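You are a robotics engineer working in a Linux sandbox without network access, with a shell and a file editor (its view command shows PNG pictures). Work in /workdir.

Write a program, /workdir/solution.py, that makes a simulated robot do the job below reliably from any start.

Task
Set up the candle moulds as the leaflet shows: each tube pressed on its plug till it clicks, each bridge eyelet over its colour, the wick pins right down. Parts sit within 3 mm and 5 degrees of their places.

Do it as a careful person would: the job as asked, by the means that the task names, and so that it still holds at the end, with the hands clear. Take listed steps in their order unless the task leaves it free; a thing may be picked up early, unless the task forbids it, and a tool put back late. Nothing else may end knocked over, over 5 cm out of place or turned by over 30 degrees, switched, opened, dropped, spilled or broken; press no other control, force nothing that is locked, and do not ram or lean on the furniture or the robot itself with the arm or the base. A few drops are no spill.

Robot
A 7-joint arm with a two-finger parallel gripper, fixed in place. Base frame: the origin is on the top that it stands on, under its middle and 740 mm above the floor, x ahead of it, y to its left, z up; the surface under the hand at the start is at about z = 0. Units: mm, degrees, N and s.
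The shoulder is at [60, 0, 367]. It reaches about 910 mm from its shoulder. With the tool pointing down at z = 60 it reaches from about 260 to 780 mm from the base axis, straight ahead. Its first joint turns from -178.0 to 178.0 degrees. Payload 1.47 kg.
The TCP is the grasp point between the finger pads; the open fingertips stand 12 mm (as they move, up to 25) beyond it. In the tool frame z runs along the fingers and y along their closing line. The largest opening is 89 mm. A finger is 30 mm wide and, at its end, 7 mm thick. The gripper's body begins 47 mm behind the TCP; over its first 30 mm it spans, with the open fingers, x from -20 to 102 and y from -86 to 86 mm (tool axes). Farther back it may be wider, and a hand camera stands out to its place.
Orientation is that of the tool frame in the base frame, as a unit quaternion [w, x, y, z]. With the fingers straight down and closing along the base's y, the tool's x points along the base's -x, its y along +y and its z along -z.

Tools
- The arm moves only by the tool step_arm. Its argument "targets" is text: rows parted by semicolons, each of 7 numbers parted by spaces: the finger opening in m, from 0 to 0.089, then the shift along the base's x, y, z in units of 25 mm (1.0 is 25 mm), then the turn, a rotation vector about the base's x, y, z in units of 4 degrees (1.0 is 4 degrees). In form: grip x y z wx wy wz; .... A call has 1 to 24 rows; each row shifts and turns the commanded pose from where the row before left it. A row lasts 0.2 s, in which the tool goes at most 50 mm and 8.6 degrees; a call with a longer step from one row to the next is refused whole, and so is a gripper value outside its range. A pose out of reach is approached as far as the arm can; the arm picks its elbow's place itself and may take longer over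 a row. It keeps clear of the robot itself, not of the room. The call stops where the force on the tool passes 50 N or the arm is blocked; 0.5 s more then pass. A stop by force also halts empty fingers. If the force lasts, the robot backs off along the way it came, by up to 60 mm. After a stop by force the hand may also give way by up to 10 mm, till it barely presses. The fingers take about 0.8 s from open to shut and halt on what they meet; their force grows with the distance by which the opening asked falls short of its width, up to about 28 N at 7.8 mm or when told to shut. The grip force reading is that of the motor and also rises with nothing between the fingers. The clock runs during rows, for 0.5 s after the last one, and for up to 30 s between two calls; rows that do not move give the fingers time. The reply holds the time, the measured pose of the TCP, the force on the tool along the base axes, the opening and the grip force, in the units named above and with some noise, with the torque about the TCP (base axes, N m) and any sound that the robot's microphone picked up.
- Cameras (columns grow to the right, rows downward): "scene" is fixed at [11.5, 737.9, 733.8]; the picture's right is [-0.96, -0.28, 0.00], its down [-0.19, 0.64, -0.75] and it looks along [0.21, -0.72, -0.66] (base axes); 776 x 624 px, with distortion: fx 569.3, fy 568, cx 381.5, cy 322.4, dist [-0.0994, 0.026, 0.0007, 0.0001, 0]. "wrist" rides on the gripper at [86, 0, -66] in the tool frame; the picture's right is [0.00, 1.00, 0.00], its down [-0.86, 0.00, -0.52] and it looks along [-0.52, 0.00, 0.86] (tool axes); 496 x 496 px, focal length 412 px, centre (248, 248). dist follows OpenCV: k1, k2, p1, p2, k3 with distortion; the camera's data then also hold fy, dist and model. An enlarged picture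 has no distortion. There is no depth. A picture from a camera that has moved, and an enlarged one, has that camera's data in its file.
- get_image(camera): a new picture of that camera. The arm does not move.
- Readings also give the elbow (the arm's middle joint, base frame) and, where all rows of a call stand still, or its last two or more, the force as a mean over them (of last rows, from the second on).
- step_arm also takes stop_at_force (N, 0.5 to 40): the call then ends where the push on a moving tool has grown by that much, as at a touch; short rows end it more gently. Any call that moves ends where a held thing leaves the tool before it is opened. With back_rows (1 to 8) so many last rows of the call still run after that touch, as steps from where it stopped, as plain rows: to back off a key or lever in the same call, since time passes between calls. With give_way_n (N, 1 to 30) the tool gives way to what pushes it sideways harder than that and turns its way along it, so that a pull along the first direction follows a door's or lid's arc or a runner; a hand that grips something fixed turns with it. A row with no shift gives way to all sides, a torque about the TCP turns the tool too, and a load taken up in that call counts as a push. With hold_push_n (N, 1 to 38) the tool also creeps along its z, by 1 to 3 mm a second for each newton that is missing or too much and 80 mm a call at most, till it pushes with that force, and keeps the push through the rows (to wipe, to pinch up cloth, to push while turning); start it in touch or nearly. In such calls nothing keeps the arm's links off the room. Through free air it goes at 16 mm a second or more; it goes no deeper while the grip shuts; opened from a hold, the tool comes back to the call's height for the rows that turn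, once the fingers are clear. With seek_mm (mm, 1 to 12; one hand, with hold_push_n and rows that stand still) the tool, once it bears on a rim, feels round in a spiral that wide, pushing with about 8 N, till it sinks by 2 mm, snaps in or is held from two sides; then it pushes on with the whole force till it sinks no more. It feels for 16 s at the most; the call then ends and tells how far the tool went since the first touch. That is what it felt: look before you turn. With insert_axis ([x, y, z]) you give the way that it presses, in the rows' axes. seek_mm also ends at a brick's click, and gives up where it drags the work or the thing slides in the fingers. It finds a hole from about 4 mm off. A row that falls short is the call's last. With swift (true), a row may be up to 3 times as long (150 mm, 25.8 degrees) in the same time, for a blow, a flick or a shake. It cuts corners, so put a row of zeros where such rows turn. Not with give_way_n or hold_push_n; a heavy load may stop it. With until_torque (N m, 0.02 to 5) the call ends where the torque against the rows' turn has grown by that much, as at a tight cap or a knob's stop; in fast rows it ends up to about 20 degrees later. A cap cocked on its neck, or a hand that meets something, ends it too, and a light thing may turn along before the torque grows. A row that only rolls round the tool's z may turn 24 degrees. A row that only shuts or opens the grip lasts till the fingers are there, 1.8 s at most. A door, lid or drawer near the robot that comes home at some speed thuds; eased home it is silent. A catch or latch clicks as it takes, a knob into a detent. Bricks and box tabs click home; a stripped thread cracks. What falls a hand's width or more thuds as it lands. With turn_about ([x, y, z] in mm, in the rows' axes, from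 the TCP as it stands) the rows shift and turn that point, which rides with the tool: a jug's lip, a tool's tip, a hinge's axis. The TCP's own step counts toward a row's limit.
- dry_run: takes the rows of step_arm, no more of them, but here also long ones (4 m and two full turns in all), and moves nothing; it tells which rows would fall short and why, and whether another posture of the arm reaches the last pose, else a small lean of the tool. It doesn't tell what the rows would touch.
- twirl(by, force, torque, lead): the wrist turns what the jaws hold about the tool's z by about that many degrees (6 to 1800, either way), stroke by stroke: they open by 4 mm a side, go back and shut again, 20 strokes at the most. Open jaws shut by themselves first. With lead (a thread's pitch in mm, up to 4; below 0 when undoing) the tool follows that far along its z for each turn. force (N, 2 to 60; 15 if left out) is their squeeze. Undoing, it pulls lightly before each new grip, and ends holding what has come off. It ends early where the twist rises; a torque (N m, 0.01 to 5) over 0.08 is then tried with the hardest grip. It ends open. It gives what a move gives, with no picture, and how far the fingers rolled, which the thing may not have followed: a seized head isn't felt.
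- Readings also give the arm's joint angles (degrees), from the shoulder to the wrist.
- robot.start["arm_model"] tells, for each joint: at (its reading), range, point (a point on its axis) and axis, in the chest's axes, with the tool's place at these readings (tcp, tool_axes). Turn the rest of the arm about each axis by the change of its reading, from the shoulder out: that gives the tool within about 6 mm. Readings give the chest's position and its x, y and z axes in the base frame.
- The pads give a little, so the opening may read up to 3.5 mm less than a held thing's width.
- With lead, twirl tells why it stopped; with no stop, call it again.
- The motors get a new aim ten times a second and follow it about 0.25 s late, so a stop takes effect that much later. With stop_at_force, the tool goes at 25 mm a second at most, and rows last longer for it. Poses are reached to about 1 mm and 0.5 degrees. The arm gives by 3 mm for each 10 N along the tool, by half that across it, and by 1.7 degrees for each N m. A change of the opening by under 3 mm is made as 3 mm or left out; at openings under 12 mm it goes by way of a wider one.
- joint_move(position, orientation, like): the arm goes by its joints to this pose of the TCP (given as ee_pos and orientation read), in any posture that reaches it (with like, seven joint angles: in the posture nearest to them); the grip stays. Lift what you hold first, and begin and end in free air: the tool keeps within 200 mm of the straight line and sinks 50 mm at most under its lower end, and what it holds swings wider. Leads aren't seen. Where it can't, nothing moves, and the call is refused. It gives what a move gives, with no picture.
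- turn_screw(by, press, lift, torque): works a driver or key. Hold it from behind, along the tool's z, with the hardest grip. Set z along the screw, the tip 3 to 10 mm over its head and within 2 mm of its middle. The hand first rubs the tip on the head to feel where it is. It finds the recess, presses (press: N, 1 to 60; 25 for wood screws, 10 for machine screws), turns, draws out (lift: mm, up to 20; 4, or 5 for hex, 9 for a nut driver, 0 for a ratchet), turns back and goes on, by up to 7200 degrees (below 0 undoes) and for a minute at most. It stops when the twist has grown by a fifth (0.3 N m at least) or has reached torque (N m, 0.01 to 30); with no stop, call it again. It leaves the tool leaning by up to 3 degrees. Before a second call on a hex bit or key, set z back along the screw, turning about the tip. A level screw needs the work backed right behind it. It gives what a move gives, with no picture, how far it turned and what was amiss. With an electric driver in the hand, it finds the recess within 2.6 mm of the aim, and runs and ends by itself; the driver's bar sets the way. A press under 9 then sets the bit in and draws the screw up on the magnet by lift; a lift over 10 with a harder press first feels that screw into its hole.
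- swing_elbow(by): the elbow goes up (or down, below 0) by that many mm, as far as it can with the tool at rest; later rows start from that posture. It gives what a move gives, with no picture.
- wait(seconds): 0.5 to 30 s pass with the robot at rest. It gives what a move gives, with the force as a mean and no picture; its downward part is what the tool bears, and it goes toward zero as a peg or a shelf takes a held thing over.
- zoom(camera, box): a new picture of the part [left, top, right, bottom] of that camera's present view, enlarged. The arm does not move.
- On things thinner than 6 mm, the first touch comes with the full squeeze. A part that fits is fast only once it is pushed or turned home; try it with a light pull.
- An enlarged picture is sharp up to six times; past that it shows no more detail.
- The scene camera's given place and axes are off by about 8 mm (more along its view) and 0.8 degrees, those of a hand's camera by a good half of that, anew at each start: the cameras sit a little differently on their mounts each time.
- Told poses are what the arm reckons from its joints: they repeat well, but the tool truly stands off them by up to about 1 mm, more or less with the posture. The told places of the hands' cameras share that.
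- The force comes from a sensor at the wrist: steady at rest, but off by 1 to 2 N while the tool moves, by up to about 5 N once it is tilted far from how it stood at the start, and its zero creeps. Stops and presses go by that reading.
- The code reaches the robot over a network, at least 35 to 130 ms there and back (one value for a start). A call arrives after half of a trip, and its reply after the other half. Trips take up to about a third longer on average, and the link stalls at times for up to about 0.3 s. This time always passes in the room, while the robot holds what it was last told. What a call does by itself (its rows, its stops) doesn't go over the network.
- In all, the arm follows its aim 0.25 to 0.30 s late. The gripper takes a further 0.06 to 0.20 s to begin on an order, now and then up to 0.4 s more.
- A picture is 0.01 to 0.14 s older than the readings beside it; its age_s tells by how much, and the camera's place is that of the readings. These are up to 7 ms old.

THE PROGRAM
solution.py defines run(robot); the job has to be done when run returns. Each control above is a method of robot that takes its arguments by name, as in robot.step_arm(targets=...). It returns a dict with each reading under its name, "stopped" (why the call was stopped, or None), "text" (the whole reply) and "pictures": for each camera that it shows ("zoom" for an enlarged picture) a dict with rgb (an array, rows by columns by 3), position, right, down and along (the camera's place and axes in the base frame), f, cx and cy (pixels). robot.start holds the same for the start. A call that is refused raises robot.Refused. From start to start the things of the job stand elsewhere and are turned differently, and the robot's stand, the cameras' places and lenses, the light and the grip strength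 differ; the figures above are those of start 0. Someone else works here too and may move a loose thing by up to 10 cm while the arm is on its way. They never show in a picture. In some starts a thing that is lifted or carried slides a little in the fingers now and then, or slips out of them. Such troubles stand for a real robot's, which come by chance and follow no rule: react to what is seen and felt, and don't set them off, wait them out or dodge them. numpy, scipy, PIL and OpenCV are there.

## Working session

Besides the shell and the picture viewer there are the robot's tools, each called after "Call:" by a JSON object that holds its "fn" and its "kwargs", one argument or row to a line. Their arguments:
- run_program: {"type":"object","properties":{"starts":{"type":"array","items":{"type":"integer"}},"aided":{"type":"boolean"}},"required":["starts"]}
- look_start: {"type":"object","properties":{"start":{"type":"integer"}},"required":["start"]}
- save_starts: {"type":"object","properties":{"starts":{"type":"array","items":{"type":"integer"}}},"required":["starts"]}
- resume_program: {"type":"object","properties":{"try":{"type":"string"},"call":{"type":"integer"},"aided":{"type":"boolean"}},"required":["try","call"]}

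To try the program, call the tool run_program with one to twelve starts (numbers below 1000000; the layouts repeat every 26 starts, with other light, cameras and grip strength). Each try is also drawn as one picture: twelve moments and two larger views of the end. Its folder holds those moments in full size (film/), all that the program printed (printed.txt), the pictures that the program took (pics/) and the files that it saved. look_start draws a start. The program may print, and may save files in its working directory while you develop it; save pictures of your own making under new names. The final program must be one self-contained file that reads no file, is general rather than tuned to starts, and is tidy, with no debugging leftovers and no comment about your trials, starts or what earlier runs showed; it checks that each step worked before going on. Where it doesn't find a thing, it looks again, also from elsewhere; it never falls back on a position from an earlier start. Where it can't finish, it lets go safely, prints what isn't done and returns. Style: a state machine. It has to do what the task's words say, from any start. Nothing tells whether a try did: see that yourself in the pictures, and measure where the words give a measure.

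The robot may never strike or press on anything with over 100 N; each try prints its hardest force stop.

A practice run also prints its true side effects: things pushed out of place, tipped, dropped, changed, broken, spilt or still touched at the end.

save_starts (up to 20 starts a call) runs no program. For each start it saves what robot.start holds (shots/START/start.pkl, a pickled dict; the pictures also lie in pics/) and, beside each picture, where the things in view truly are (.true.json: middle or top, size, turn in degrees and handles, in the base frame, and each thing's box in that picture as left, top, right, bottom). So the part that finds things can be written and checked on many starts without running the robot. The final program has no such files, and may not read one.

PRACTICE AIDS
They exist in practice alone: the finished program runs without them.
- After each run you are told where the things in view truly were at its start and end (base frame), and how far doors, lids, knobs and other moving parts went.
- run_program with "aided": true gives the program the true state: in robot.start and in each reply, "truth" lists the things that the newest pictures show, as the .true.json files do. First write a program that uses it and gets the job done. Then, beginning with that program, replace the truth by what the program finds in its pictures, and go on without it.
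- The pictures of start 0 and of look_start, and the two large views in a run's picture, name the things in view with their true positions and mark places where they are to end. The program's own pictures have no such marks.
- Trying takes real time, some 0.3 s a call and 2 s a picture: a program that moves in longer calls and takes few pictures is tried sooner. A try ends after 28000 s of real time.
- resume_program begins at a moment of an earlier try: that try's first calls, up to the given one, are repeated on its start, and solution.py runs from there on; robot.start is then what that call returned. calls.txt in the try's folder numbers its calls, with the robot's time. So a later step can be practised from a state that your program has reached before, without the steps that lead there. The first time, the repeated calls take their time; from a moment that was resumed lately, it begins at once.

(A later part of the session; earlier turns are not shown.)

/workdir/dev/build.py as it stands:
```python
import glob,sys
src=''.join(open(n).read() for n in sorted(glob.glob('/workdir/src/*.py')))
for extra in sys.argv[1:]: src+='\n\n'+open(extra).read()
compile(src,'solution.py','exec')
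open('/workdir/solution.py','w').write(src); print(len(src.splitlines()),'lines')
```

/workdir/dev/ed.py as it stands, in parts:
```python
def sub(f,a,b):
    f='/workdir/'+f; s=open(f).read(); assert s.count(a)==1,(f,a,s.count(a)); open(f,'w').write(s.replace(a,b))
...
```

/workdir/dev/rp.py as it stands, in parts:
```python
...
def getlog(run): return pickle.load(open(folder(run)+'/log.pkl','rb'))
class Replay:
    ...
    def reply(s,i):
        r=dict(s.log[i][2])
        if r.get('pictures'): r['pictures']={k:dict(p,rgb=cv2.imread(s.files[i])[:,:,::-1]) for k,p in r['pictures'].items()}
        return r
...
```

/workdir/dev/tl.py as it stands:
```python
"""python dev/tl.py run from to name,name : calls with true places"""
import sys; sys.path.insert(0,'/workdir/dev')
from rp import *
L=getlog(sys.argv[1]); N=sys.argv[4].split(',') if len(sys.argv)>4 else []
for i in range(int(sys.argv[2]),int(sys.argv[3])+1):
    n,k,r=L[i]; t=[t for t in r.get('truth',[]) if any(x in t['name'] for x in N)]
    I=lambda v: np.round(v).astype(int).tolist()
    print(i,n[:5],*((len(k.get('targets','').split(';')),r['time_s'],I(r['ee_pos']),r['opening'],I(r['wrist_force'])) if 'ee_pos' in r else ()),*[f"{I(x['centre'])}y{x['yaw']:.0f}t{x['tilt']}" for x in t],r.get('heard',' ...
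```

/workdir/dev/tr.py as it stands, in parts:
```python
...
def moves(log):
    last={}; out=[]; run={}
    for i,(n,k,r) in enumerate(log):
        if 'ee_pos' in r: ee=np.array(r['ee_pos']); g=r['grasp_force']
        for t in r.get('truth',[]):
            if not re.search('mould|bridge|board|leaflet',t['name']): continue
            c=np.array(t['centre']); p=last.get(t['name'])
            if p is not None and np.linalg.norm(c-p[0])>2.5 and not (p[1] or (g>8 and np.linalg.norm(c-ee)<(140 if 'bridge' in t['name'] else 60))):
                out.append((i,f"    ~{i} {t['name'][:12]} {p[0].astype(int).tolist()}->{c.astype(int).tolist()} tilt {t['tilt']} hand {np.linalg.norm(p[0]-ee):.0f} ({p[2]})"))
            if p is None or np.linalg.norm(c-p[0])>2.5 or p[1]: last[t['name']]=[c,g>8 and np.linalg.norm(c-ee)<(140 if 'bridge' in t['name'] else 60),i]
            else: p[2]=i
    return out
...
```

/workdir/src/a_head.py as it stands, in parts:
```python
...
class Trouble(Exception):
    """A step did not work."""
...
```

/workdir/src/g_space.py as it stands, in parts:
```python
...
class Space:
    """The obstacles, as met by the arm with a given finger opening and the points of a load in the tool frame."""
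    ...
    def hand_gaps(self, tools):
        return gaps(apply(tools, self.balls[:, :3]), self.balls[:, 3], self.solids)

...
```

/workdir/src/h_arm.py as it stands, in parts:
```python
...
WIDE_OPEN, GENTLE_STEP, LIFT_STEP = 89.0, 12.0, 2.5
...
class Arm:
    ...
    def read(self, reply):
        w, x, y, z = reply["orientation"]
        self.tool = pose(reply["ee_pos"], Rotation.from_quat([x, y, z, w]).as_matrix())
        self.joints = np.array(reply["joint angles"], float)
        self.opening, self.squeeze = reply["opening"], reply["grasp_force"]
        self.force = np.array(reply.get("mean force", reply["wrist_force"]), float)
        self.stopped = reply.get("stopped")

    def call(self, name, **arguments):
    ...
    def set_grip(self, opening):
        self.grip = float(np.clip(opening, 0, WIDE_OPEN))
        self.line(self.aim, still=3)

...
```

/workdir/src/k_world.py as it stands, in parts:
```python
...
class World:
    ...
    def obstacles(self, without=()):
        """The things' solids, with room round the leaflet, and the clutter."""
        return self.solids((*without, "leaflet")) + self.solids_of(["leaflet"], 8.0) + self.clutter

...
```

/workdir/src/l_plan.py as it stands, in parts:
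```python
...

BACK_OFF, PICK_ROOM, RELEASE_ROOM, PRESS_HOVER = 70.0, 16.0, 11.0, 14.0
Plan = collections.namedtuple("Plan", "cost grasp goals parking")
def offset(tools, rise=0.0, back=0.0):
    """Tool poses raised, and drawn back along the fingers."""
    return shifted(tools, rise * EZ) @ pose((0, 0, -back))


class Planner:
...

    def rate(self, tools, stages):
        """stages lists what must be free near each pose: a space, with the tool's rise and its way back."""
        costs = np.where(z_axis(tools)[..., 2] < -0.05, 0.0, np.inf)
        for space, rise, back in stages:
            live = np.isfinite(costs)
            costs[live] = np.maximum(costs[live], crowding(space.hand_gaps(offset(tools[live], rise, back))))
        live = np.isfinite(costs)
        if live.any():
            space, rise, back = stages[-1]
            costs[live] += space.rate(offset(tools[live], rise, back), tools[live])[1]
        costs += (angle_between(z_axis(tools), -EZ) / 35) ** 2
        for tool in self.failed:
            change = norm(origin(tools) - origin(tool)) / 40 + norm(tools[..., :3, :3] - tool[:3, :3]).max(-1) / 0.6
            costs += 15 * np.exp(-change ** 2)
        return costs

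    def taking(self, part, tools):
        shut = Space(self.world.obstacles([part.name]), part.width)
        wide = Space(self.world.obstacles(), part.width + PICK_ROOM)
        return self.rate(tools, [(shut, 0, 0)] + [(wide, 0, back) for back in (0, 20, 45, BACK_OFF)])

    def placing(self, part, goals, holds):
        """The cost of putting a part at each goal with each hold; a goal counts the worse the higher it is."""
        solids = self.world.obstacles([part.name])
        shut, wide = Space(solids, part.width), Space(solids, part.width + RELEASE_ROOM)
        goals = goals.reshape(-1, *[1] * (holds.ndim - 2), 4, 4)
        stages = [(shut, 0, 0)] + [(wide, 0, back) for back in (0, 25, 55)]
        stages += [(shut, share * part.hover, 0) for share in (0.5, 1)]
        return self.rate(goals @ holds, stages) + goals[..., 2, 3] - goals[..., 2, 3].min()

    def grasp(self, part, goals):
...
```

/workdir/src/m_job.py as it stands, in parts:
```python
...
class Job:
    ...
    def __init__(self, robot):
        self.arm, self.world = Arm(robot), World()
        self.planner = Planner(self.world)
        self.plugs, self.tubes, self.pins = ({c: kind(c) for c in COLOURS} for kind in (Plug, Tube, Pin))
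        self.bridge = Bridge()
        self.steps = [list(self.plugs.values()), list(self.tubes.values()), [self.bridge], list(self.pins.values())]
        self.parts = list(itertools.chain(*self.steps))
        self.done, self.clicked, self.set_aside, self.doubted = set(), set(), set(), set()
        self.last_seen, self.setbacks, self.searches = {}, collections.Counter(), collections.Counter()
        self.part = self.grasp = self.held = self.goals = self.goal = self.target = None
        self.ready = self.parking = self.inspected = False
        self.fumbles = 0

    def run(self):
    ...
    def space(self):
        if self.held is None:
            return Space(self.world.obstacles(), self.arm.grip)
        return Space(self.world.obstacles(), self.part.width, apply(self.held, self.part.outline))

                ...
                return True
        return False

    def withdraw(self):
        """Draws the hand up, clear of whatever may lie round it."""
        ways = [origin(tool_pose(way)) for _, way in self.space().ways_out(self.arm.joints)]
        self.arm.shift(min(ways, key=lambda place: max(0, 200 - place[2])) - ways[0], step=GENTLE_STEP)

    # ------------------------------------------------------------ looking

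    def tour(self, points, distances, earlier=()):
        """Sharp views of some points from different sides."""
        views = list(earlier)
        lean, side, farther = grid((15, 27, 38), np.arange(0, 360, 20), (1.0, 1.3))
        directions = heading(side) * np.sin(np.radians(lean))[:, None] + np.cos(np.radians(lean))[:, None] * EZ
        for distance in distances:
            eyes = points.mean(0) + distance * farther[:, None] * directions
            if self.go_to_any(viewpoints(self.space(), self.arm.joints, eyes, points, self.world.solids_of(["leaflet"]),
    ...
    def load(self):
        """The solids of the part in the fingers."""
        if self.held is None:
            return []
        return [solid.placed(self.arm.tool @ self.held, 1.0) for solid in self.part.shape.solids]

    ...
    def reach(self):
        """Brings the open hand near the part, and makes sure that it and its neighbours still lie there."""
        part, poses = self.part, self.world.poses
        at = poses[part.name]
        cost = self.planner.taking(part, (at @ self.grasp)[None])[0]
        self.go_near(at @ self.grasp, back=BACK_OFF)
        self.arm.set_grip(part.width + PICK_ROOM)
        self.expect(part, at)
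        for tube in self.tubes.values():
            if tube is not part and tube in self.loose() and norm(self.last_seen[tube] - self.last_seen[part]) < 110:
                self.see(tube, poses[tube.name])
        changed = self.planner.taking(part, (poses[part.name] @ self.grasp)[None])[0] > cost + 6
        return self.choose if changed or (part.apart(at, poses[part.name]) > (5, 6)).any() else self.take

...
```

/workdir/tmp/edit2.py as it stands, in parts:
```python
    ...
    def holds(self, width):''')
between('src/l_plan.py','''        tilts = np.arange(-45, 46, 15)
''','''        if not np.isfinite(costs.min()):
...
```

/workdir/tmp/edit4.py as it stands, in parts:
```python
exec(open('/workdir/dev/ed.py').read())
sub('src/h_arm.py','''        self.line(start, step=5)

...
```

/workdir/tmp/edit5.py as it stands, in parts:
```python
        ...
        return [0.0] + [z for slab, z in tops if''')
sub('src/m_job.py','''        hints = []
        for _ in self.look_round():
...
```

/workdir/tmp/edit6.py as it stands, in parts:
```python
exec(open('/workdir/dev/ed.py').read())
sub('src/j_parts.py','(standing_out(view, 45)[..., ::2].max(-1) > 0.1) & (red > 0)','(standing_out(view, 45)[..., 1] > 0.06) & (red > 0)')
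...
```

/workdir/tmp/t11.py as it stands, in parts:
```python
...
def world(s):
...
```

Call:
{"fn": "run_program", "kwargs": {
  "starts": [0,4,6,9,22],
  "aided": true
}}

```text
start 0: the program ran to its end; ended at 986 s after 689 calls; force stops 0; side effects: none; picture: runs/036_start0/film.png
truly, at the start (base frame, mm): candle mould stand middle [283.0, 79.0, 62.0], turned -73.0 degrees; red mould plug middle [119.0, 319.0, 16.0], turned -142.0 degrees; wick pin middle [225.0, -151.0, 63.0], turned -90.0 degrees; yellow mould plug middle [243.0, 290.0, 19.0], turned 171.0 degrees; wick pin middle [225.0, -211.0, 63.0], turned -90.0 degrees; teal mould plug middle [315.0, 305.0, 19.0], turned -90.0 degrees; wick pin middle [225.0, -271.0, 63.0], turned -90.0 degrees; pin bridge middle [155.0, -210.0, 21.0], turned -90.0 degrees; slim mould tube middle [179.0, 406.0, 24.0], turned -96.0 degrees; middle mould tube middle [240.0, 395.0, 43.0], turned -90.0 degrees; stout mould tube middle [306.0, 411.0, 32.0], turned -66.0 degrees; tube board middle [245.0, 350.0, 4.0], turned -90.0 degrees; purple towel middle [211.0, 621.0, 28.0], its own corners [[150.0, 677.0, 55.0], [118.0, 568.0, 33.0], [268.0, 558.0, 38.0], [302.0, 674.0, 8.0]], 18% lying open; green linen box middle [210.0, 620.0, 35.0], turned -90.0 degrees; leaflet middle [492.0, 106.0, 133.0], turned -94.0 degrees
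truly, at the end (base frame, mm): candle mould stand middle [283.0, 79.0, 62.0], turned -73.0 degrees; red mould plug middle [262.0, 146.0, 31.0], turned -66.0 degrees; wick pin middle [263.0, 146.0, 80.0], turned -88.0 degrees; yellow mould plug middle [282.0, 85.0, 31.0], turned 174.0 degrees; wick pin middle [283.0, 84.0, 80.0], turned -88.0 degrees; teal mould plug middle [303.0, 16.0, 31.0], turned 137.0 degrees; wick pin middle [304.0, 16.0, 80.0], turned -87.0 degrees; pin bridge middle [284.0, 79.0, 113.0], turned -72.0 degrees; slim mould tube middle [262.0, 146.0, 69.0], turned 118.0 degrees; middle mould tube middle [282.0, 85.0, 69.0], turned -88.0 degrees; stout mould tube middle [303.0, 16.0, 69.0], turned 116.0 degrees; pin board middle [190.0, -210.0, 27.0], turned -90.0 degrees; leaflet middle [492.0, 106.0, 133.0], turned -94.0 degrees; teal t-shirt middle [390.0, -413.0, 30.0], its own corners (two of the hem, then the upper outer ends) [[336.0, -429.0, 1.0], [349.0, -367.0, 1.0], [372.0, -317.0, 1.0], [435.0, -431.0, 1.0]], the middle of its top edge [378.0, -362.0, 33.0], 21% lying open
The candle moulds are set up.

start 4: the program ran to its end; ended at 1170 s after 854 calls; force stops 0; side effects: none; picture: runs/036_start4/film.png
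truly, at the start (base frame, mm): candle mould stand middle [480.0, 97.0, 62.0], turned -51.0 degrees; red mould plug middle [549.0, 252.0, 19.0], turned -137.0 degrees; wick pin middle [264.0, -124.0, 63.0], turned -135.0 degrees; yellow mould plug middle [601.0, 197.0, 19.0], turned -137.0 degrees; wick pin middle [222.0, -166.0, 63.0], turned -135.0 degrees; teal mould plug middle [654.0, 121.0, 19.0], turned -31.0 degrees; wick pin middle [179.0, -209.0, 63.0], turned -135.0 degrees; pin bridge middle [173.0, -117.0, 21.0], turned -135.0 degrees; slim mould tube middle [590.0, 323.0, 24.0], turned -81.0 degrees; middle mould tube middle [650.0, 258.0, 28.0], turned 179.0 degrees; stout mould tube middle [717.0, 204.0, 43.0], turned -137.0 degrees; leaflet middle [638.0, -133.0, 133.0], turned -132.0 degrees; pin board middle [198.0, -141.0, 27.0], turned -135.0 degrees
truly, at the end (base frame, mm): candle mould stand middle [480.0, 97.0, 62.0], turned -51.0 degrees; red mould plug middle [436.0, 152.0, 31.0], turned -112.0 degrees; wick pin middle [436.0, 151.0, 80.0], turned -172.0 degrees; yellow mould plug middle [476.0, 101.0, 31.0], turned -148.0 degrees; wick pin middle [476.0, 101.0, 80.0], turned -127.0 degrees; teal mould plug middle [521.0, 46.0, 31.0], turned -97.0 degrees; wick pin middle [521.0, 45.0, 80.0], turned -128.0 degrees; pin bridge middle [480.0, 96.0, 113.0], turned -51.0 degrees; slim mould tube middle [436.0, 152.0, 69.0], turned 63.0 degrees; middle mould tube middle [476.0, 101.0, 69.0], turned 70.0 degrees; stout mould tube middle [521.0, 46.0, 69.0], turned -140.0 degrees; tube board middle [637.0, 224.0, 4.0], turned -137.0 degrees; pin board middle [198.0, -141.0, 27.0], turned -135.0 degrees
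The candle moulds are set up.

start 6: the program ran to its end; ended at 987 s after 726 calls; force stops 0; side effects: none; picture: runs/036_start6/film.png
truly, at the start (base frame, mm): candle mould stand middle [272.0, 93.0, 62.0], turned -81.0 degrees; red mould plug middle [136.0, 312.0, 19.0], turned -11.0 degrees; wick pin middle [207.0, -148.0, 63.0], turned -86.0 degrees; yellow mould plug middle [228.0, 284.0, 19.0], turned 79.0 degrees; wick pin middle [211.0, -208.0, 63.0], turned -86.0 degrees; teal mould plug middle [315.0, 305.0, 19.0], turned -90.0 degrees; wick pin middle [215.0, -268.0, 63.0], turned -86.0 degrees; slim mould tube middle [165.0, 395.0, 43.0], turned -90.0 degrees; middle mould tube middle [221.0, 372.0, 28.0], turned -86.0 degrees; stout mould tube middle [315.0, 395.0, 43.0], turned -90.0 degrees; leaflet middle [491.0, 70.0, 133.0], turned -91.0 degrees
truly, at the end (base frame, mm): candle mould stand middle [272.0, 93.0, 62.0], turned -81.0 degrees; red mould plug middle [261.0, 163.0, 31.0], turned 42.0 degrees; wick pin middle [260.0, 162.0, 80.0], turned -83.0 degrees; yellow mould plug middle [271.0, 99.0, 31.0], turned 73.0 degrees; wick pin middle [271.0, 98.0, 80.0], turned -81.0 degrees; teal mould plug middle [283.0, 28.0, 31.0], turned -96.0 degrees; wick pin middle [283.0, 28.0, 80.0], turned -81.0 degrees; pin bridge middle [272.0, 93.0, 113.0], turned -81.0 degrees; slim mould tube middle [261.0, 163.0, 69.0], turned -96.0 degrees; middle mould tube middle [271.0, 99.0, 69.0], turned -78.0 degrees; stout mould tube middle [283.0, 28.0, 69.0], turned -96.0 degrees; leaflet middle [491.0, 70.0, 133.0], turned -91.0 degrees; pin board middle [177.0, -209.0, 27.0], turned -86.0 degrees; teal t-shirt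 middle [390.0, -413.0, 30.0], its own corners (two of the hem, then the upper outer ends) [[336.0, -429.0, 1.0], [349.0, -367.0, 1.0], [372.0, -317.0, 1.0], [435.0, -431.0, 1.0]], the middle of its top edge [378.0, -362.0, 33.0], 21% lying open
The candle moulds are set up.

start 9: the program ran to its end; ended at 972 s after 700 calls; force stops 0; side effects: none; picture: runs/036_start9/film.png
truly, at the start (base frame, mm): candle mould stand middle [288.0, -107.0, 62.0], turned -138.0 degrees; red mould plug middle [329.0, 143.0, 19.0], turned -79.0 degrees; wick pin middle [87.0, -230.0, 63.0], turned -135.0 degrees; yellow mould plug middle [422.0, 73.0, 19.0], turned -120.0 degrees; wick pin middle [45.0, -272.0, 63.0], turned -135.0 degrees; teal mould plug middle [480.0, 35.0, 19.0], turned -134.0 degrees; wick pin middle [3.0, -315.0, 63.0], turned -135.0 degrees; slim mould tube middle [402.0, 198.0, 24.0], turned -114.0 degrees; middle mould tube middle [458.0, 136.0, 28.0], turned 175.0 degrees; stout mould tube middle [556.0, 70.0, 32.0], turned -148.0 degrees; tube board middle [460.0, 116.0, 4.0], turned -134.0 degrees; purple towel middle [624.0, 325.0, 28.0], its own corners [[621.0, 408.0, 55.0], [520.0, 354.0, 33.0], [620.0, 240.0, 38.0], [726.0, 298.0, 8.0]], 18% lying open; green linen box middle [622.0, 325.0, 35.0], turned -135.0 degrees
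truly, at the end (base frame, mm): candle mould stand middle [288.0, -107.0, 62.0], turned -138.0 degrees; red mould plug middle [340.0, -61.0, 31.0], turned -76.0 degrees; wick pin middle [340.0, -61.0, 80.0], turned -138.0 degrees; yellow mould plug middle [293.0, -104.0, 31.0], turned 148.0 degrees; wick pin middle [292.0, -104.0, 80.0], turned -138.0 degrees; teal mould plug middle [238.0, -152.0, 31.0], turned 105.0 degrees; wick pin middle [239.0, -153.0, 80.0], turned -138.0 degrees; pin bridge middle [288.0, -108.0, 113.0], turned -138.0 degrees; slim mould tube middle [340.0, -61.0, 69.0], turned 54.0 degrees; middle mould tube middle [293.0, -104.0, 69.0], turned 24.0 degrees; stout mould tube middle [238.0, -152.0, 69.0], turned 8.0 degrees; tube board middle [460.0, 116.0, 4.0], turned -134.0 degrees; leaflet middle [416.0, -286.0, 133.0], turned -133.0 degrees; pin board middle [21.0, -248.0, 27.0], turned -135.0 degrees
The candle moulds are set up.

start 22: the program ran to its end; ended at 1302 s after 934 calls; force stops 0; side effects: none; picture: runs/036_start22/film.png
truly, at the start (base frame, mm): candle mould stand middle [323.0, -62.0, 62.0], turned -86.0 degrees; red mould plug middle [174.0, 119.0, 17.0], turned -103.0 degrees; wick pin middle [265.0, -296.0, 63.0], turned -85.0 degrees; yellow mould plug middle [281.0, 116.0, 19.0], turned 175.0 degrees; wick pin middle [270.0, -355.0, 63.0], turned -85.0 degrees; teal mould plug middle [398.0, 143.0, 19.0], turned 135.0 degrees; wick pin middle [274.0, -415.0, 63.0], turned -85.0 degrees; pin bridge middle [200.0, -360.0, 21.0], turned -85.0 degrees; middle mould tube middle [314.0, 181.0, 28.0], turned -106.0 degrees; stout mould tube middle [407.0, 231.0, 32.0], turned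 -60.0 degrees; leaflet middle [556.0, -75.0, 133.0], turned -88.0 degrees; pin board middle [235.0, -357.0, 27.0], turned -85.0 degrees
truly, at the end (base frame, mm): candle mould stand middle [323.0, -62.0, 62.0], turned -86.0 degrees; red mould plug middle [318.0, 7.0, 31.0], turned -71.0 degrees; wick pin middle [319.0, 6.0, 80.0], turned -86.0 degrees; yellow mould plug middle [322.0, -56.0, 31.0], turned 175.0 degrees; wick pin middle [323.0, -57.0, 80.0], turned -86.0 degrees; teal mould plug middle [327.0, -129.0, 31.0], turned 64.0 degrees; wick pin middle [328.0, -129.0, 80.0], turned -87.0 degrees; pin bridge middle [323.0, -63.0, 113.0], turned -86.0 degrees; slim mould tube middle [318.0, 7.0, 69.0], turned 130.0 degrees; middle mould tube middle [322.0, -56.0, 69.0], turned 46.0 degrees; stout mould tube middle [327.0, -129.0, 69.0], turned 123.0 degrees; tube board middle [295.0, 200.0, 4.0], turned -90.0 degrees; leaflet middle [556.0, -75.0, 133.0], turned -88.0 degrees
The candle moulds are set up.
```

```bash
cd /workdir
cat > dev/s.sh <<'E'
#!/bin/bash
cd /workdir; python dev/tr.py $(ls -d runs/$1_start* | grep -v link | xargs -n1 basename | paste -sd,) | grep -v "^  !.*held thing left the tool; the c" | cut -c1-150
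E
chmod +x dev/s.sh; sed -i 's/c-p\[0\])>2.5 and not/c-p[0])>(7 if t["tilt"]==90 and "tube" in t["name"] else 2.5) and not/' dev/tr.py; dev/s.sh 036
```

```text
== 036_start0
FINAL  red:1,-0 yel:1,-0 tea:1,-0 sli:1,-0 mid:1,-0 sto:1,-0 pin:1,-0 pin:0,-1 pin:2,-1 pin:2,-1/1
end 986s real 1039s calls 690
== 036_start22
103 156s take teal tube park open=47.9 lean=45
248 363s take red plug park open=34.6 lean=19
487 689s take red tube open=47.9 lean=15 TROUBLE the arm did not reach its pose
492 717s search red tube
528 747s take red tube open=48.3 lean=15 TROUBLE the arm did not reach its pose
536 775s search red tube
582 826s carry red tube TROUBLE the arm stopped on its way: stopped in row 4: the held thing left the tool; the commanded pose is now the measured one
618 879s search red tube
FINAL  red:1,-0 yel:1,-0 tea:1,-0 sli:1,-0 mid:1,-0 sto:1,-0 pin:1,-0 pin:2,-1 pin:1,-1/1 pin:1,-1
end 1302s real 1349s calls 935
== 036_start4
338 496s finish_part yellow tub F=1 lean=0 q5=0 TROUBLE the yellow tube is not where it should be [0.25 d[0.2,1.1,-0.4] r1.6] [0.29 d[-8.2,-0.6,2.9] r
366 524s search yellow tub
580 788s carry bridge TROUBLE the arm stopped on its way: stopped in row 4: the held thing left the tool; the commanded pose is now the measured one
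608 835s search bridge
FINAL  red:1,0 yel:1,0 tea:1,0 sli:1,0 mid:1,0 sto:1,0 pin:1,0 pin:0,-1 pin:1,-1 pin:1,-1
end 1170s real 1237s calls 855
== 036_start6
    ~235 middle mould [221, 376, 28]->[229, 302, 28] tilt 90 hand 75 (234)
351 482s reach yellow tub TROUBLE the yellow tube is not where it should be [0.04 d[-0.4,-0.4,1.2] r0.6] [0.04 d[-1.5,-0.4,1.1] r1.4]
359 506s search yellow tub
FINAL  red:1,0 yel:0,0 tea:1,0 sli:1,0 mid:0,0 sto:1,0 pin:0,0 pin:1,-1 pin:1,-1 pin:1,-1
end 986s real 1065s calls 727
== 036_start9
FINAL  red:1,0 yel:1,0 tea:1,0 sli:1,0 mid:1,0 sto:1,0 pin:1,0 pin:1,-1 pin:1,-1 pin:2,-1
end 972s real 1064s calls 701
```

```bash
cd /workdir && python dev/tl.py 036_start4 336 362 'middle mould' | cut -c1-110; python - <<'E'
import sys; sys.path.insert(0,'/workdir/dev')
from rp import *
L=getlog('036_start22')
for i in list(range(480,490))+list(range(522,534)):
    n,k,r=L[i]
    if 'ee_pos' in r:
        rows=np.array([[float(x) for x in t.split()] for t in k['targets'].split(';')]).sum(0) if 'targets' in k else np.zeros(7)
        print(i,n[:5],(rows[1:4]*25).round(1),(rows[4:]*4).round(1),r['ee_pos'],np.round(r['joint angles']).astype(int).tolist(),r['stopped'])
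E
```

```text
336 step_ 7 460.8 [484, 116, 74] 50.8 [0, -1, 0] [475, 101, 70]y43t0 
337 zoom [475, 101, 70]y43t0 
338 step_ 3 462.6 [484, 116, 74] 39.1 [1, -1, 1] [474, 102, 71]y42t1 
339 step_ 3 464.7 [484, 116, 104] 39.1 [0, -1, 0] [474, 102, 101]y42t1 
340 joint 1 466.6 [546, 196, 239] 39.1 [0, -1, 0] [540, 184, 228]y62t53 
341 joint 1 468.4 [563, 258, 420] 39.1 [0, -1, 0] [562, 250, 404]y100t79 
342 joint 1 469.9 [544, 167, 403] 39.1 [0, 0, 0] [542, 164, 386]y112t87 
343 joint 1 471.4 [475, 102, 364] 39.1 [0, 0, 0] [474, 102, 347]y159t80 
344 step_ 10 474.0 [475, 102, 145] 39.1 [0, 0, 0] [474, 102, 127]y158t80 
345 wait 1 475.6 [475, 102, 145] 39.1 [0, 0, 0] [475, 102, 128]y158t80 
346 step_ 2 476.6 [475, 102, 145] 39.1 [0, 0, 0] [475, 102, 128]y158t80 
347 step_ 3 477.8 [475, 101, 145] 39.1 [0, 0, 0] [474, 101, 127]y160t80 
348 step_ 3 479.0 [475, 102, 144] 39.1 [0, 0, 0] [474, 102, 127]y158t80 
349 step_ 3 480.2 [475, 102, 144] 39.1 [0, 0, 0] [474, 102, 127]y160t80 
350 step_ 3 481.4 [475, 102, 135] 39.1 [0, 0, 0] [474, 102, 117]y160t80 
351 step_ 3 482.6 [475, 102, 135] 39.1 [0, 0, 0] [474, 102, 117]y158t80 
352 step_ 3 484.0 [475, 102, 135] 39.1 [0, 0, 0] [474, 102, 117]y158t80 
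353 step_ 3 485.2 [476, 101, 134] 39.1 [0, 0, 0] [475, 101, 117]y160t80 
354 wait 1 486.2 [476, 101, 134] 39.1 [0, 0, 0] [475, 101, 117]y160t80 
355 step_ 4 487.7 [476, 101, 132] 39.1 [0, 0, 0] [475, 101, 115]y160t80 
356 step_ 4 489.1 [476, 101, 131] 39.1 [0, 0, 0] [475, 101, 114]y160t80 
357 step_ 4 490.5 [475, 101, 129] 39.1 [0, 0, 0] [474, 101, 111]y160t80 
358 step_ 4 491.9 [476, 101, 126] 39.1 [1, 0, 0] [475, 101, 109]y160t80 
359 step_ 3 493.7 [476, 101, 126] 39.1 [1, 0, 1] [475, 101, 109]y160t80 
360 step_ 3 494.9 [475, 101, 134] 39.1 [1, 0, 0] [475, 101, 117]y160t80 
361 step_ 3 496.1 [475, 101, 165] 39.1 [0, 0, 0] [475, 101, 147]y160t80 
362 zoom [475, 101, 147]y160t80 
480 wait [0. 0. 0.] [0. 0. 0.] [228.0, 208.2, 112.2] [25, -4, 8, 177, -48, -10, -158] None
481 step_ [0. 0. 0.] [0. 0. 0.] [228.0, 208.2, 112.2] [25, -4, 8, 177, -48, -10, -158] None
482 step_ [-0.1  0.1 -0. ] [-0.   0.1 -0.1] [228.0, 208.2, 112.2] [25, -4, 8, 177, -48, -10, -158] None
483 step_ [-0.1  0.1 -0. ] [-0.   0.1 -0.1] [228.0, 208.2, 112.2] [25, -4, 8, 177, -48, -10, -158] None
484 step_ [-0.1  0.1 -0. ] [-0.   0.1 -0.1] [227.1, 208.8, 112.2] [28, -4, 3, 176, -54, -9, -153] None
485 step_ [0. 0. 0.] [0. 0. 0.] [227.0, 208.7, 112.1] [28, -4, 3, 176, -54, -9, -153] None
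487 step_ [-0.7 -0.7  0.1] [ 0.  -0.4  0.5] [226.5, 208.0, 112.1] [24, -5, 10, 178, -46, -10, -159] None
488 step_ [  9.2  15.6 -67.6] [0. 0. 0.] [228.0, 210.2, 102.8] [20, -1, 21, 179, -22, -13, -176] None
489 step_ [0. 0. 0.] [0. 0. 0.] [228.2, 210.2, 102.9] [20, -1, 21, 179, -22, -13, -176] None
522 step_ [0. 0. 0.] [0. 0. 0.] [227.9, 208.6, 111.7] [21, -4, 13, 177, -48, -10, -157] None
523 step_ [-0.1 -0.2  0. ] [ 0.2 -0.  -0. ] [227.9, 208.6, 111.7] [21, -4, 13, 177, -48, -10, -157] None
524 step_ [-0.1 -0.2  0. ] [ 0.2 -0.  -0. ] [227.9, 208.4, 111.7] [19, -4, 14, 178, -46, -11, -159] None
525 step_ [-0.1 -0.   0. ] [-0.5 -0.   0. ] [227.0, 207.7, 111.8] [20, -4, 13, 177, -48, -10, -157] None
526 step_ [0. 0. 0.] [0. 0. 0.] [227.0, 207.7, 111.7] [20, -4, 13, 177, -48, -10, -157] None
528 step_ [-0.8  0.   0.3] [ 0.2 -0.   0.8] [227.0, 207.7, 111.7] [21, -4, 12, 177, -49, -10, -157] None
529 step_ [-0.2  0.3  0.3] [ 0.2 -0.   0.2] [226.3, 208.5, 112.7] [20, -5, 14, 178, -47, -10, -159] None
530 step_ [ 0.4 -0.3 -0.5] [-0.1  0.3 -0.2] [227.6, 207.8, 111.5] [20, -4, 11, 177, -51, -10, -157] None
531 step_ [-0.7  0.3  0.4] [-0.1 -0.2 -0.1] [226.0, 208.6, 112.4] [22, -4, 10, 177, -54, -10, -154] None
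532 step_ [  9.2  15.6 -67.6] [0. 0. 0.] [227.4, 210.3, 101.8] [19, -1, 22, 179, -21, -14, -176] None
533 step_ [ 0.5 -0.3 -0.1] [ 0.  -0.   0.1] [227.5, 210.3, 102.1] [20, -1, 22, 179, -21, -14, -176] None
```

```bash
cd /workdir && python - <<'E'
import sys; sys.path.insert(0,'/workdir/dev')
from rp import *
import re,collections
L=getlog('036_start22'); print(L[488][2]['text'][:700]); print({k:v for k,v in L[488][2].items() if k not in('text','truth')}.keys())
L=getlog('036_start4')
for i in range(326,338):
    n,k,r=L[i]
    if 'ee_pos' in r:
        rows=np.array([[float(x) for x in t.split()] for t in k['targets'].split(';')]).sum(0) if 'targets' in k else np.zeros(7)
        print(i,n[:5],(rows[1:4]*25).round(1),(rows[4:]*4).round(1),r['ee_pos'],np.round(r['joint angles']).astype(int).tolist(),r['stopped'] and r['stopped'][:30])
print(L[336][2]['text'][:500])
C=collections.Counter()
for f in glob.glob('runs/03[4-6]_start*/log.pkl'):
    for n,k,r in pickle.load(open(f,'rb')):
        for l in r.get('text','').split('\n'):
            if not re.match(r'(time_s|ee_pos|orientation|wrist_force|moment|opening|grasp_force|joint angles|elbow|chest|mean force|heard)',l): C[re.sub(r'[-\d.]+','#',l)[:200]]+=1
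for l,c in C.most_common(20): print(c,l)
E
```

```text
time_s: 687.7
ee_pos: [228.0, 210.2, 102.8]
orientation: [0.114, -0.492, 0.861, 0.064]
wrist_force: [-0.1, -0.2, 0.2]
moment: [0.0, -0.01, 0.01]
opening: 47.9
grasp_force: 0.1
joint angles: [20.5, -1.2, 20.8, 179.1, -22.0, -13.3, -176.1]
elbow: [94.0, 33.1, 661.1]
out of reach, approached as far as the arm can: row 3 (row 3: joint 4, 7 at its end (1 is at the shoulder); short by 5.0 mm and 0.0 degrees)
joints allow a turn about the tool's z of: [350.0, 0.0]
chest position: [0.0, 0.1, 367.1]
chest axes: [[1.0, 0.0, 0.0], [0.0, 1.0, 0.0], [0.0, 0.0, 1.0]]
dict_keys(['stopped', 'time_s', 'ee_pos', 'orientation', 'wrist_force', 'moment', 'opening', 'grasp_force', 'joint angles', 'elbow', 'out of reach, approached as far as the arm can', "joints allow a turn about the tool's z of", 'chest position', 'chest axes', 'pictures'])
326 step_ [1.2 1.6 0.2] [-3.5  2.8 -0.1] [485.6, 115.3, 112.8] [31, 83, 0, 41, -30, 131, 155] None
327 step_ [-0.   0.3 -0.1] [ 0.   0.2 -0.1] [485.7, 116.4, 112.6] [31, 84, 0, 40, -30, 132, 154] None
328 step_ [-0.1 -0.6  0. ] [ 0.  -0.2 -0.1] [485.9, 115.4, 112.7] [31, 84, 0, 40, -30, 131, 155] None
329 step_ [-0.3  0.2 -0.1] [-0.   0.2  0.3] [484.8, 115.3, 112.4] [31, 83, 0, 41, -30, 131, 155] None
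330 step_ [  0.4   0.2 -27.8] [-0.  -0.1 -0.1] [484.8, 115.6, 85.1] [31, 91, -1, 31, -30, 133, 153] None
331 step_ [ 0.6  0.  -0.4] [-0.1 -0.1 -0.1] [485.8, 115.5, 84.2] [31, 91, -1, 31, -30, 132, 154] None
332 step_ [-0.2  0.1  0.3] [ 0.   0.2 -0.1] [485.6, 115.3, 84.9] [31, 94, -2, 26, -30, 135, 152] None
333 step_ [-0.   0.3 -0.2] [-0.1 -0.2  0.3] [485.5, 116.4, 85.2] [31, 92, 0, 29, -31, 134, 153] None
334 step_ [  0.   0. -15.] [0. 0. 0.] [485.1, 115.0, 74.1] [36, 98, -25, 22, -11, 133, 146] stopped in row 10: the force o
335 step_ [0. 0. 0.] [0. 0. 0.] [484.2, 115.8, 73.9] [36, 98, -25, 22, -11, 133, 146] None
336 step_ [32.1 43.6  9.7] [0. 0. 0.] [484.2, 115.8, 73.9] [36, 98, -25, 22, -11, 133, 146] None
time_s: 460.8
ee_pos: [484.2, 115.8, 73.9]
orientation: [-0.572, -0.344, 0.685, -0.291]
wrist_force: [0.0, -0.6, 0.5]
moment: [0.09, -0.06, -0.04]
opening: 50.8
grasp_force: 0.0
joint angles: [36.2, 97.9, -24.9, 22.4, -11.0, 133.3, 145.7]
elbow: [302.0, 149.9, 280.0]
out of reach, approached as far as the arm can: row 1 (row 1: the arm is stretched; short by 10.0 mm and 0.0 degrees)
joints allow a turn about the tool's z of: [30.0, -330.0]
chest position: [-0.0, -0.0, 367.0]
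chest axes: [[1.0, 0
6311 joints allow a turn about the tool's z of: [#, #]
1865 # times; it has an f, cx and cy of its own
542 taken
141 stopped in row #: the force on the tool changed by as much as was asked; the commanded pose now lies on the row's line, as far along as the tool got
22 stopped in row #: the held thing left the tool; the commanded pose is now the measured one
2 out of reach, approached as far as the arm can: row # (row #: the arm is stretched; short by # mm and # degrees)
2 out of reach, approached as far as the arm can: row # (row #: joint #, # at its end (# is at the shoulder); short by # mm and # degrees)
```

```bash
cd /workdir && cat > tmp/e1.py <<'E'
exec(open('dev/ed.py').read())
sub('src/h_arm.py','''        self.stopped = reply.get("stopped")
''','''        self.stopped = reply.get("stopped") or next((name for name in reply if name.startswith("out of reach")), None)
''')
sub('src/l_plan.py','''            space, rise, back = stages[-1]
            costs[live] += space.rate(offset(tools[live], rise, back), tools[live])[1]
''','''            costs[live] += stages[-1][0].rate(*(offset(tools[live], *stop) for stop in stops))[1]
''')
sub('src/l_plan.py','''    def rate(self, tools, stages):
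        """stages lists what must be free near each pose: a space, with the tool's rise and its way back."""
''','''    def rate(self, tools, stages, stops):
        """stages lists what must be free near each pose: a space, with the tool's rise and its way back.

        stops lists, also by rise and way back, the places between which the arm must go straight.
        """
''')
sub('src/l_plan.py','''        return self.rate(tools, [(shut, 0, 0)] + [(wide, 0, back) for back in (0, 20, 45, BACK_OFF)])
''','''        stages = [(shut, 0, 0)] + [(wide, 0, back) for back in (0, 20, 45, PICK_BACK)]
        return self.rate(tools, stages, [(0, PICK_BACK), (0, 0)])
''')
sub('src/l_plan.py','''for back in (0, 25, 55)]''','''for back in (0, 25, RELEASE_BACK)]''')
sub('src/l_plan.py','''        return self.rate(goals @ holds, stages) + goals[..., 2, 3] - goals[..., 2, 3].min()
''','''        stops = [(part.hover, 0), (0, 0), (0, RELEASE_BACK)]
        return self.rate(goals @ holds, stages, stops) + goals[..., 2, 3] - goals[..., 2, 3].min()
''')
sub('src/l_plan.py','BACK_OFF, PICK_ROOM, RELEASE_ROOM, PRESS_HOVER = 70.0, 16.0, 11.0, 14.0','PICK_ROOM, PICK_BACK, RELEASE_ROOM, RELEASE_BACK, PRESS_HOVER = 16.0, 70.0, 11.0, 55.0, 14.0')
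f='src/m_job.py'
s=open(f).read().replace('BACK_OFF','PICK_BACK').replace('back=55','back=RELEASE_BACK').replace('back=50','back=RELEASE_BACK'); open(f,'w').write(s)
sub(f,'''    # ------------------------------------------------------------ looking
''','''    def set_fingers(self, opening):
        """Opens or shuts the empty fingers, having drawn the hand up where they could meet something."""
        arm, solids = self.arm, self.world.obstacles()
        if min(Space(solids, width).hand_gaps(arm.tool[None]).min() for width in np.linspace(arm.grip, opening, 6)) < 2:
            self.withdraw()
        arm.set_grip(opening)
        if abs(arm.opening - opening) > 4:
            raise Trouble("the fingers met something")

    # ------------------------------------------------------------ looking
''')
sub(f,'''        if self.held is None:
            self.arm.set_grip(WIDE_OPEN)
''','''        if self.held is None:
            self.set_fingers(WIDE_OPEN)
''')
sub(f,'''        self.inspected = False
        arm.set_grip(opening)
''','''        self.inspected = False
        self.set_fingers(opening)
''')
E
python tmp/e1.py; grep -n BACK_OFF src/*; python dev/build.py dev/wrap.py
```

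```text
2309 lines
```

Call:
{"fn": "run_program", "kwargs": {
  "starts": [10,11,12,15,30],
  "aided": true
}}

```text
start 10: the program ran to its end; ended at 409 s after 296 calls; force stops 0; side effects: none; picture: runs/037_start10/film.png
truly, at the start (base frame, mm): candle mould stand middle [302.0, 188.0, 62.0], turned 6.0 degrees; red mould plug middle [209.0, 386.0, 19.0], turned 84.0 degrees; wick pin middle [274.0, -101.0, 63.0], turned -90.0 degrees; yellow mould plug middle [290.0, 316.0, 19.0], turned 113.0 degrees; wick pin middle [275.0, -161.0, 63.0], turned -90.0 degrees; teal mould plug middle [365.0, 355.0, 19.0], turned -90.0 degrees; wick pin middle [275.0, -221.0, 63.0], turned -90.0 degrees; pin bridge middle [205.0, -160.0, 21.0], turned -90.0 degrees; slim mould tube middle [215.0, 445.0, 43.0], turned -90.0 degrees; middle mould tube middle [273.0, 431.0, 28.0], turned -7.0 degrees; stout mould tube middle [365.0, 445.0, 43.0], turned -90.0 degrees; leaflet middle [560.0, 132.0, 133.0], turned -90.0 degrees
truly, at the end (base frame, mm): candle mould stand middle [302.0, 188.0, 62.0], turned 6.0 degrees; red mould plug middle [233.0, 180.0, 31.0], turned 30.0 degrees; wick pin middle [274.0, -101.0, 63.0], turned -90.0 degrees; yellow mould plug middle [296.0, 187.0, 31.0], turned 120.0 degrees; wick pin middle [275.0, -161.0, 63.0], turned -90.0 degrees; teal mould plug middle [368.0, 194.0, 31.0], turned -128.0 degrees; wick pin middle [275.0, -221.0, 63.0], turned -90.0 degrees; pin bridge middle [205.0, -160.0, 21.0], turned -90.0 degrees; slim mould tube middle [215.0, 445.0, 43.0], turned -90.0 degrees; middle mould tube middle [270.0, 433.0, 28.0], turned 147.0 degrees; stout mould tube middle [368.0, 195.0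, 70.0], turned -146.0 degrees; leaflet middle [560.0, 132.0, 133.0], turned -90.0 degrees; tube board middle [295.0, 400.0, 4.0], turned -90.0 degrees; pin board middle [240.0, -160.0, 27.0], turned -90.0 degrees
CRASH

start 11: the program ran to its end; ended at 383 s after 271 calls; force stops 0; side effects: none; picture: runs/037_start11/film.png
truly, at the start (base frame, mm): candle mould stand middle [359.0, 11.0, 62.0], turned -61.0 degrees; red mould plug middle [421.0, 169.0, 19.0], turned -125.0 degrees; wick pin middle [123.0, -195.0, 63.0], turned -135.0 degrees; yellow mould plug middle [476.0, 155.0, 19.0], turned -131.0 degrees; wick pin middle [80.0, -237.0, 63.0], turned -135.0 degrees; teal mould plug middle [586.0, 73.0, 19.0], turned 13.0 degrees; wick pin middle [38.0, -279.0, 63.0], turned -135.0 degrees; pin bridge middle [32.0, -187.0, 21.0], turned -135.0 degrees; slim mould tube middle [456.0, 255.0, 24.0], turned -108.0 degrees; middle mould tube middle [534.0, 199.0, 43.0], turned -125.0 degrees; stout mould tube middle [626.0, 160.0, 32.0], turned -167.0 degrees; leaflet middle [491.0, -223.0, 133.0], turned -135.0 degrees; teal t-shirt middle [54.0, -497.0, 30.0], its own corners (two of the hem, then the upper outer ends) [[5.0, -471.0, 1.0], [58.0, -435.0, 1.0], [109.0, -417.0, 1.0], [73.0, -541.0, 1.0]], the middle of its top edge [82.0, -453.0, 33.0], 21% lying open; pin board middle [57.0, -212.0, 27.0], turned -135.0 degrees
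truly, at the end (base frame, mm): candle mould stand middle [359.0, 11.0, 62.0], turned -61.0 degrees; red mould plug middle [325.0, 73.0, 31.0], turned -5.0 degrees; wick pin middle [123.0, -195.0, 63.0], turned -135.0 degrees; yellow mould plug middle [357.0, 17.0, 31.0], turned -132.0 degrees; wick pin middle [80.0, -237.0, 63.0], turned -135.0 degrees; teal mould plug middle [391.0, -46.0, 31.0], turned -63.0 degrees; wick pin middle [38.0, -279.0, 63.0], turned -135.0 degrees; pin bridge middle [32.0, -187.0, 21.0], turned -135.0 degrees; slim mould tube middle [455.0, 252.0, 24.0], turned -115.0 degrees; middle mould tube middle [357.0, 18.0, 70.0], turned -112.0 degrees; stout mould tube middle [622.0, 158.0, 32.0], turned -163.0 degrees; tube board middle [512.0, 159.0, 4.0], turned -125.0 degrees; leaflet middle [491.0, -223.0, 133.0], turned -135.0 degrees; pin board middle [57.0, -212.0, 27.0], turned -135.0 degrees
CRASH

start 12: the program ran to its end; ended at 470 s after 319 calls; force stops 0; side effects: none; picture: runs/037_start12/film.png
truly, at the start (base frame, mm): candle mould stand middle [315.0, -68.0, 62.0], turned -138.0 degrees; red mould plug middle [403.0, 170.0, 19.0], turned -135.0 degrees; wick pin middle [123.0, -195.0, 63.0], turned -135.0 degrees; yellow mould plug middle [419.0, 97.0, 19.0], turned 28.0 degrees; wick pin middle [80.0, -237.0, 63.0], turned -135.0 degrees; teal mould plug middle [509.0, 64.0, 19.0], turned -135.0 degrees; wick pin middle [38.0, -279.0, 63.0], turned -135.0 degrees; slim mould tube middle [447.0, 256.0, 24.0], turned -126.0 degrees; middle mould tube middle [527.0, 186.0, 28.0], turned -85.0 degrees; stout mould tube middle [607.0, 72.0, 29.0], turned -52.0 degrees; leaflet middle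 [481.0, -224.0, 133.0], turned -135.0 degrees
truly, at the end (base frame, mm): candle mould stand middle [315.0, -68.0, 62.0], turned -138.0 degrees; red mould plug middle [367.0, -21.0, 31.0], turned -110.0 degrees; wick pin middle [123.0, -195.0, 63.0], turned -135.0 degrees; yellow mould plug middle [320.0, -64.0, 31.0], turned 8.0 degrees; wick pin middle [80.0, -237.0, 63.0], turned -135.0 degrees; teal mould plug middle [266.0, -111.0, 31.0], turned -138.0 degrees; wick pin middle [38.0, -279.0, 63.0], turned -135.0 degrees; slim mould tube middle [445.0, 253.0, 24.0], turned -130.0 degrees; middle mould tube middle [320.0, -65.0, 70.0], turned 113.0 degrees; stout mould tube middle [619.0, 80.0, 29.0], turned 23.0 degrees; tube board middle [491.0, 145.0, 4.0], turned -135.0 degrees; leaflet middle [481.0, -224.0, 133.0], turned -135.0 degrees; pin board middle [57.0, -212.0, 27.0], turned -135.0 degrees
CRASH

start 15: the program ran to its end; ended at 484 s after 348 calls; force stops 0; side effects: none; picture: runs/037_start15/film.png
truly, at the start (base frame, mm): candle mould stand middle [326.0, -69.0, 62.0], turned -138.0 degrees; red mould plug middle [376.0, 191.0, 19.0], turned -21.0 degrees; wick pin middle [123.0, -195.0, 63.0], turned -135.0 degrees; yellow mould plug middle [425.0, 97.0, 19.0], turned -149.0 degrees; wick pin middle [80.0, -237.0, 63.0], turned -135.0 degrees; teal mould plug middle [542.0, 37.0, 19.0], turned 94.0 degrees; wick pin middle [38.0, -279.0, 63.0], turned -135.0 degrees; pin bridge middle [32.0, -187.0, 21.0], turned -135.0 degrees; slim mould tube middle [446.0, 198.0, 24.0], turned -106.0 degrees; middle mould tube middle [519.0, 215.0, 28.0], turned -111.0 degrees; stout mould tube middle [593.0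, 134.0, 32.0], turned -9.0 degrees; teal t-shirt middle [54.0, -497.0, 30.0], its own corners (two of the hem, then the upper outer ends) [[5.0, -471.0, 1.0], [58.0, -435.0, 1.0], [109.0, -417.0, 1.0], [73.0, -541.0, 1.0]], the middle of its top edge [82.0, -453.0, 33.0], 21% lying open; leaflet middle [491.0, -223.0, 133.0], turned -135.0 degrees; pin board middle [57.0, -212.0, 27.0], turned -135.0 degrees
truly, at the end (base frame, mm): candle mould stand middle [326.0, -69.0, 62.0], turned -138.0 degrees; red mould plug middle [378.0, -22.0, 31.0], turned -24.0 degrees; wick pin middle [123.0, -195.0, 63.0], turned -135.0 degrees; yellow mould plug middle [330.0, -65.0, 31.0], turned -153.0 degrees; wick pin middle [80.0, -237.0, 63.0], turned -135.0 degrees; teal mould plug middle [276.0, -113.0, 31.0], turned -59.0 degrees; wick pin middle [38.0, -279.0, 63.0], turned -135.0 degrees; pin bridge middle [32.0, -187.0, 21.0], turned -135.0 degrees; slim mould tube middle [447.0, 201.0, 24.0], turned 57.0 degrees; middle mould tube middle [522.0, 218.0, 28.0], turned 47.0 degrees; stout mould tube middle [276.0, -113.0, 70.0], turned 8.0 degrees; leaflet middle [491.0, -223.0, 133.0], turned -135.0 degrees; pin board middle [57.0, -212.0, 27.0], turned -135.0 degrees; tube board middle [491.0, 145.0, 4.0], turned -135.0 degrees
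CRASH

start 30: the program ran to its end; ended at 501 s after 345 calls; force stops 0; side effects: none; picture: runs/037_start30/film.png
truly, at the start (base frame, mm): candle mould stand middle [480.0, 97.0, 62.0], turned -51.0 degrees; red mould plug middle [549.0, 252.0, 19.0], turned -137.0 degrees; wick pin middle [264.0, -124.0, 63.0], turned -135.0 degrees; yellow mould plug middle [601.0, 197.0, 19.0], turned -137.0 degrees; wick pin middle [222.0, -166.0, 63.0], turned -135.0 degrees; teal mould plug middle [654.0, 121.0, 19.0], turned -31.0 degrees; wick pin middle [179.0, -209.0, 63.0], turned -135.0 degrees; pin bridge middle [173.0, -117.0, 21.0], turned -135.0 degrees; slim mould tube middle [590.0, 323.0, 24.0], turned -81.0 degrees; middle mould tube middle [650.0, 258.0, 28.0], turned 179.0 degrees; stout mould tube middle [718.0, 204.0, 43.0], turned -137.0 degrees; leaflet middle [638.0, -133.0, 133.0], turned -132.0 degrees; pin board middle [198.0, -141.0, 27.0], turned -135.0 degrees
truly, at the end (base frame, mm): candle mould stand middle [480.0, 97.0, 62.0], turned -51.0 degrees; red mould plug middle [435.0, 151.0, 31.0], turned -98.0 degrees; wick pin middle [264.0, -124.0, 63.0], turned -135.0 degrees; yellow mould plug middle [476.0, 102.0, 31.0], turned -143.0 degrees; wick pin middle [222.0, -166.0, 63.0], turned -135.0 degrees; teal mould plug middle [521.0, 45.0, 31.0], turned -96.0 degrees; wick pin middle [179.0, -209.0, 63.0], turned -135.0 degrees; pin bridge middle [173.0, -117.0, 21.0], turned -135.0 degrees; slim mould tube middle [593.0, 322.0, 24.0], turned -12.0 degrees; middle mould tube middle [646.0, 258.0, 28.0], turned 179.0 degrees; stout mould tube middle [522.0, 45.0, 70.0], turned -144.0 degrees; leaflet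 middle [638.0, -133.0, 133.0], turned -132.0 degrees; tube board middle [637.0, 224.0, 4.0], turned -137.0 degrees; pin board middle [198.0, -141.0, 27.0], turned -135.0 degrees
CRASH
```

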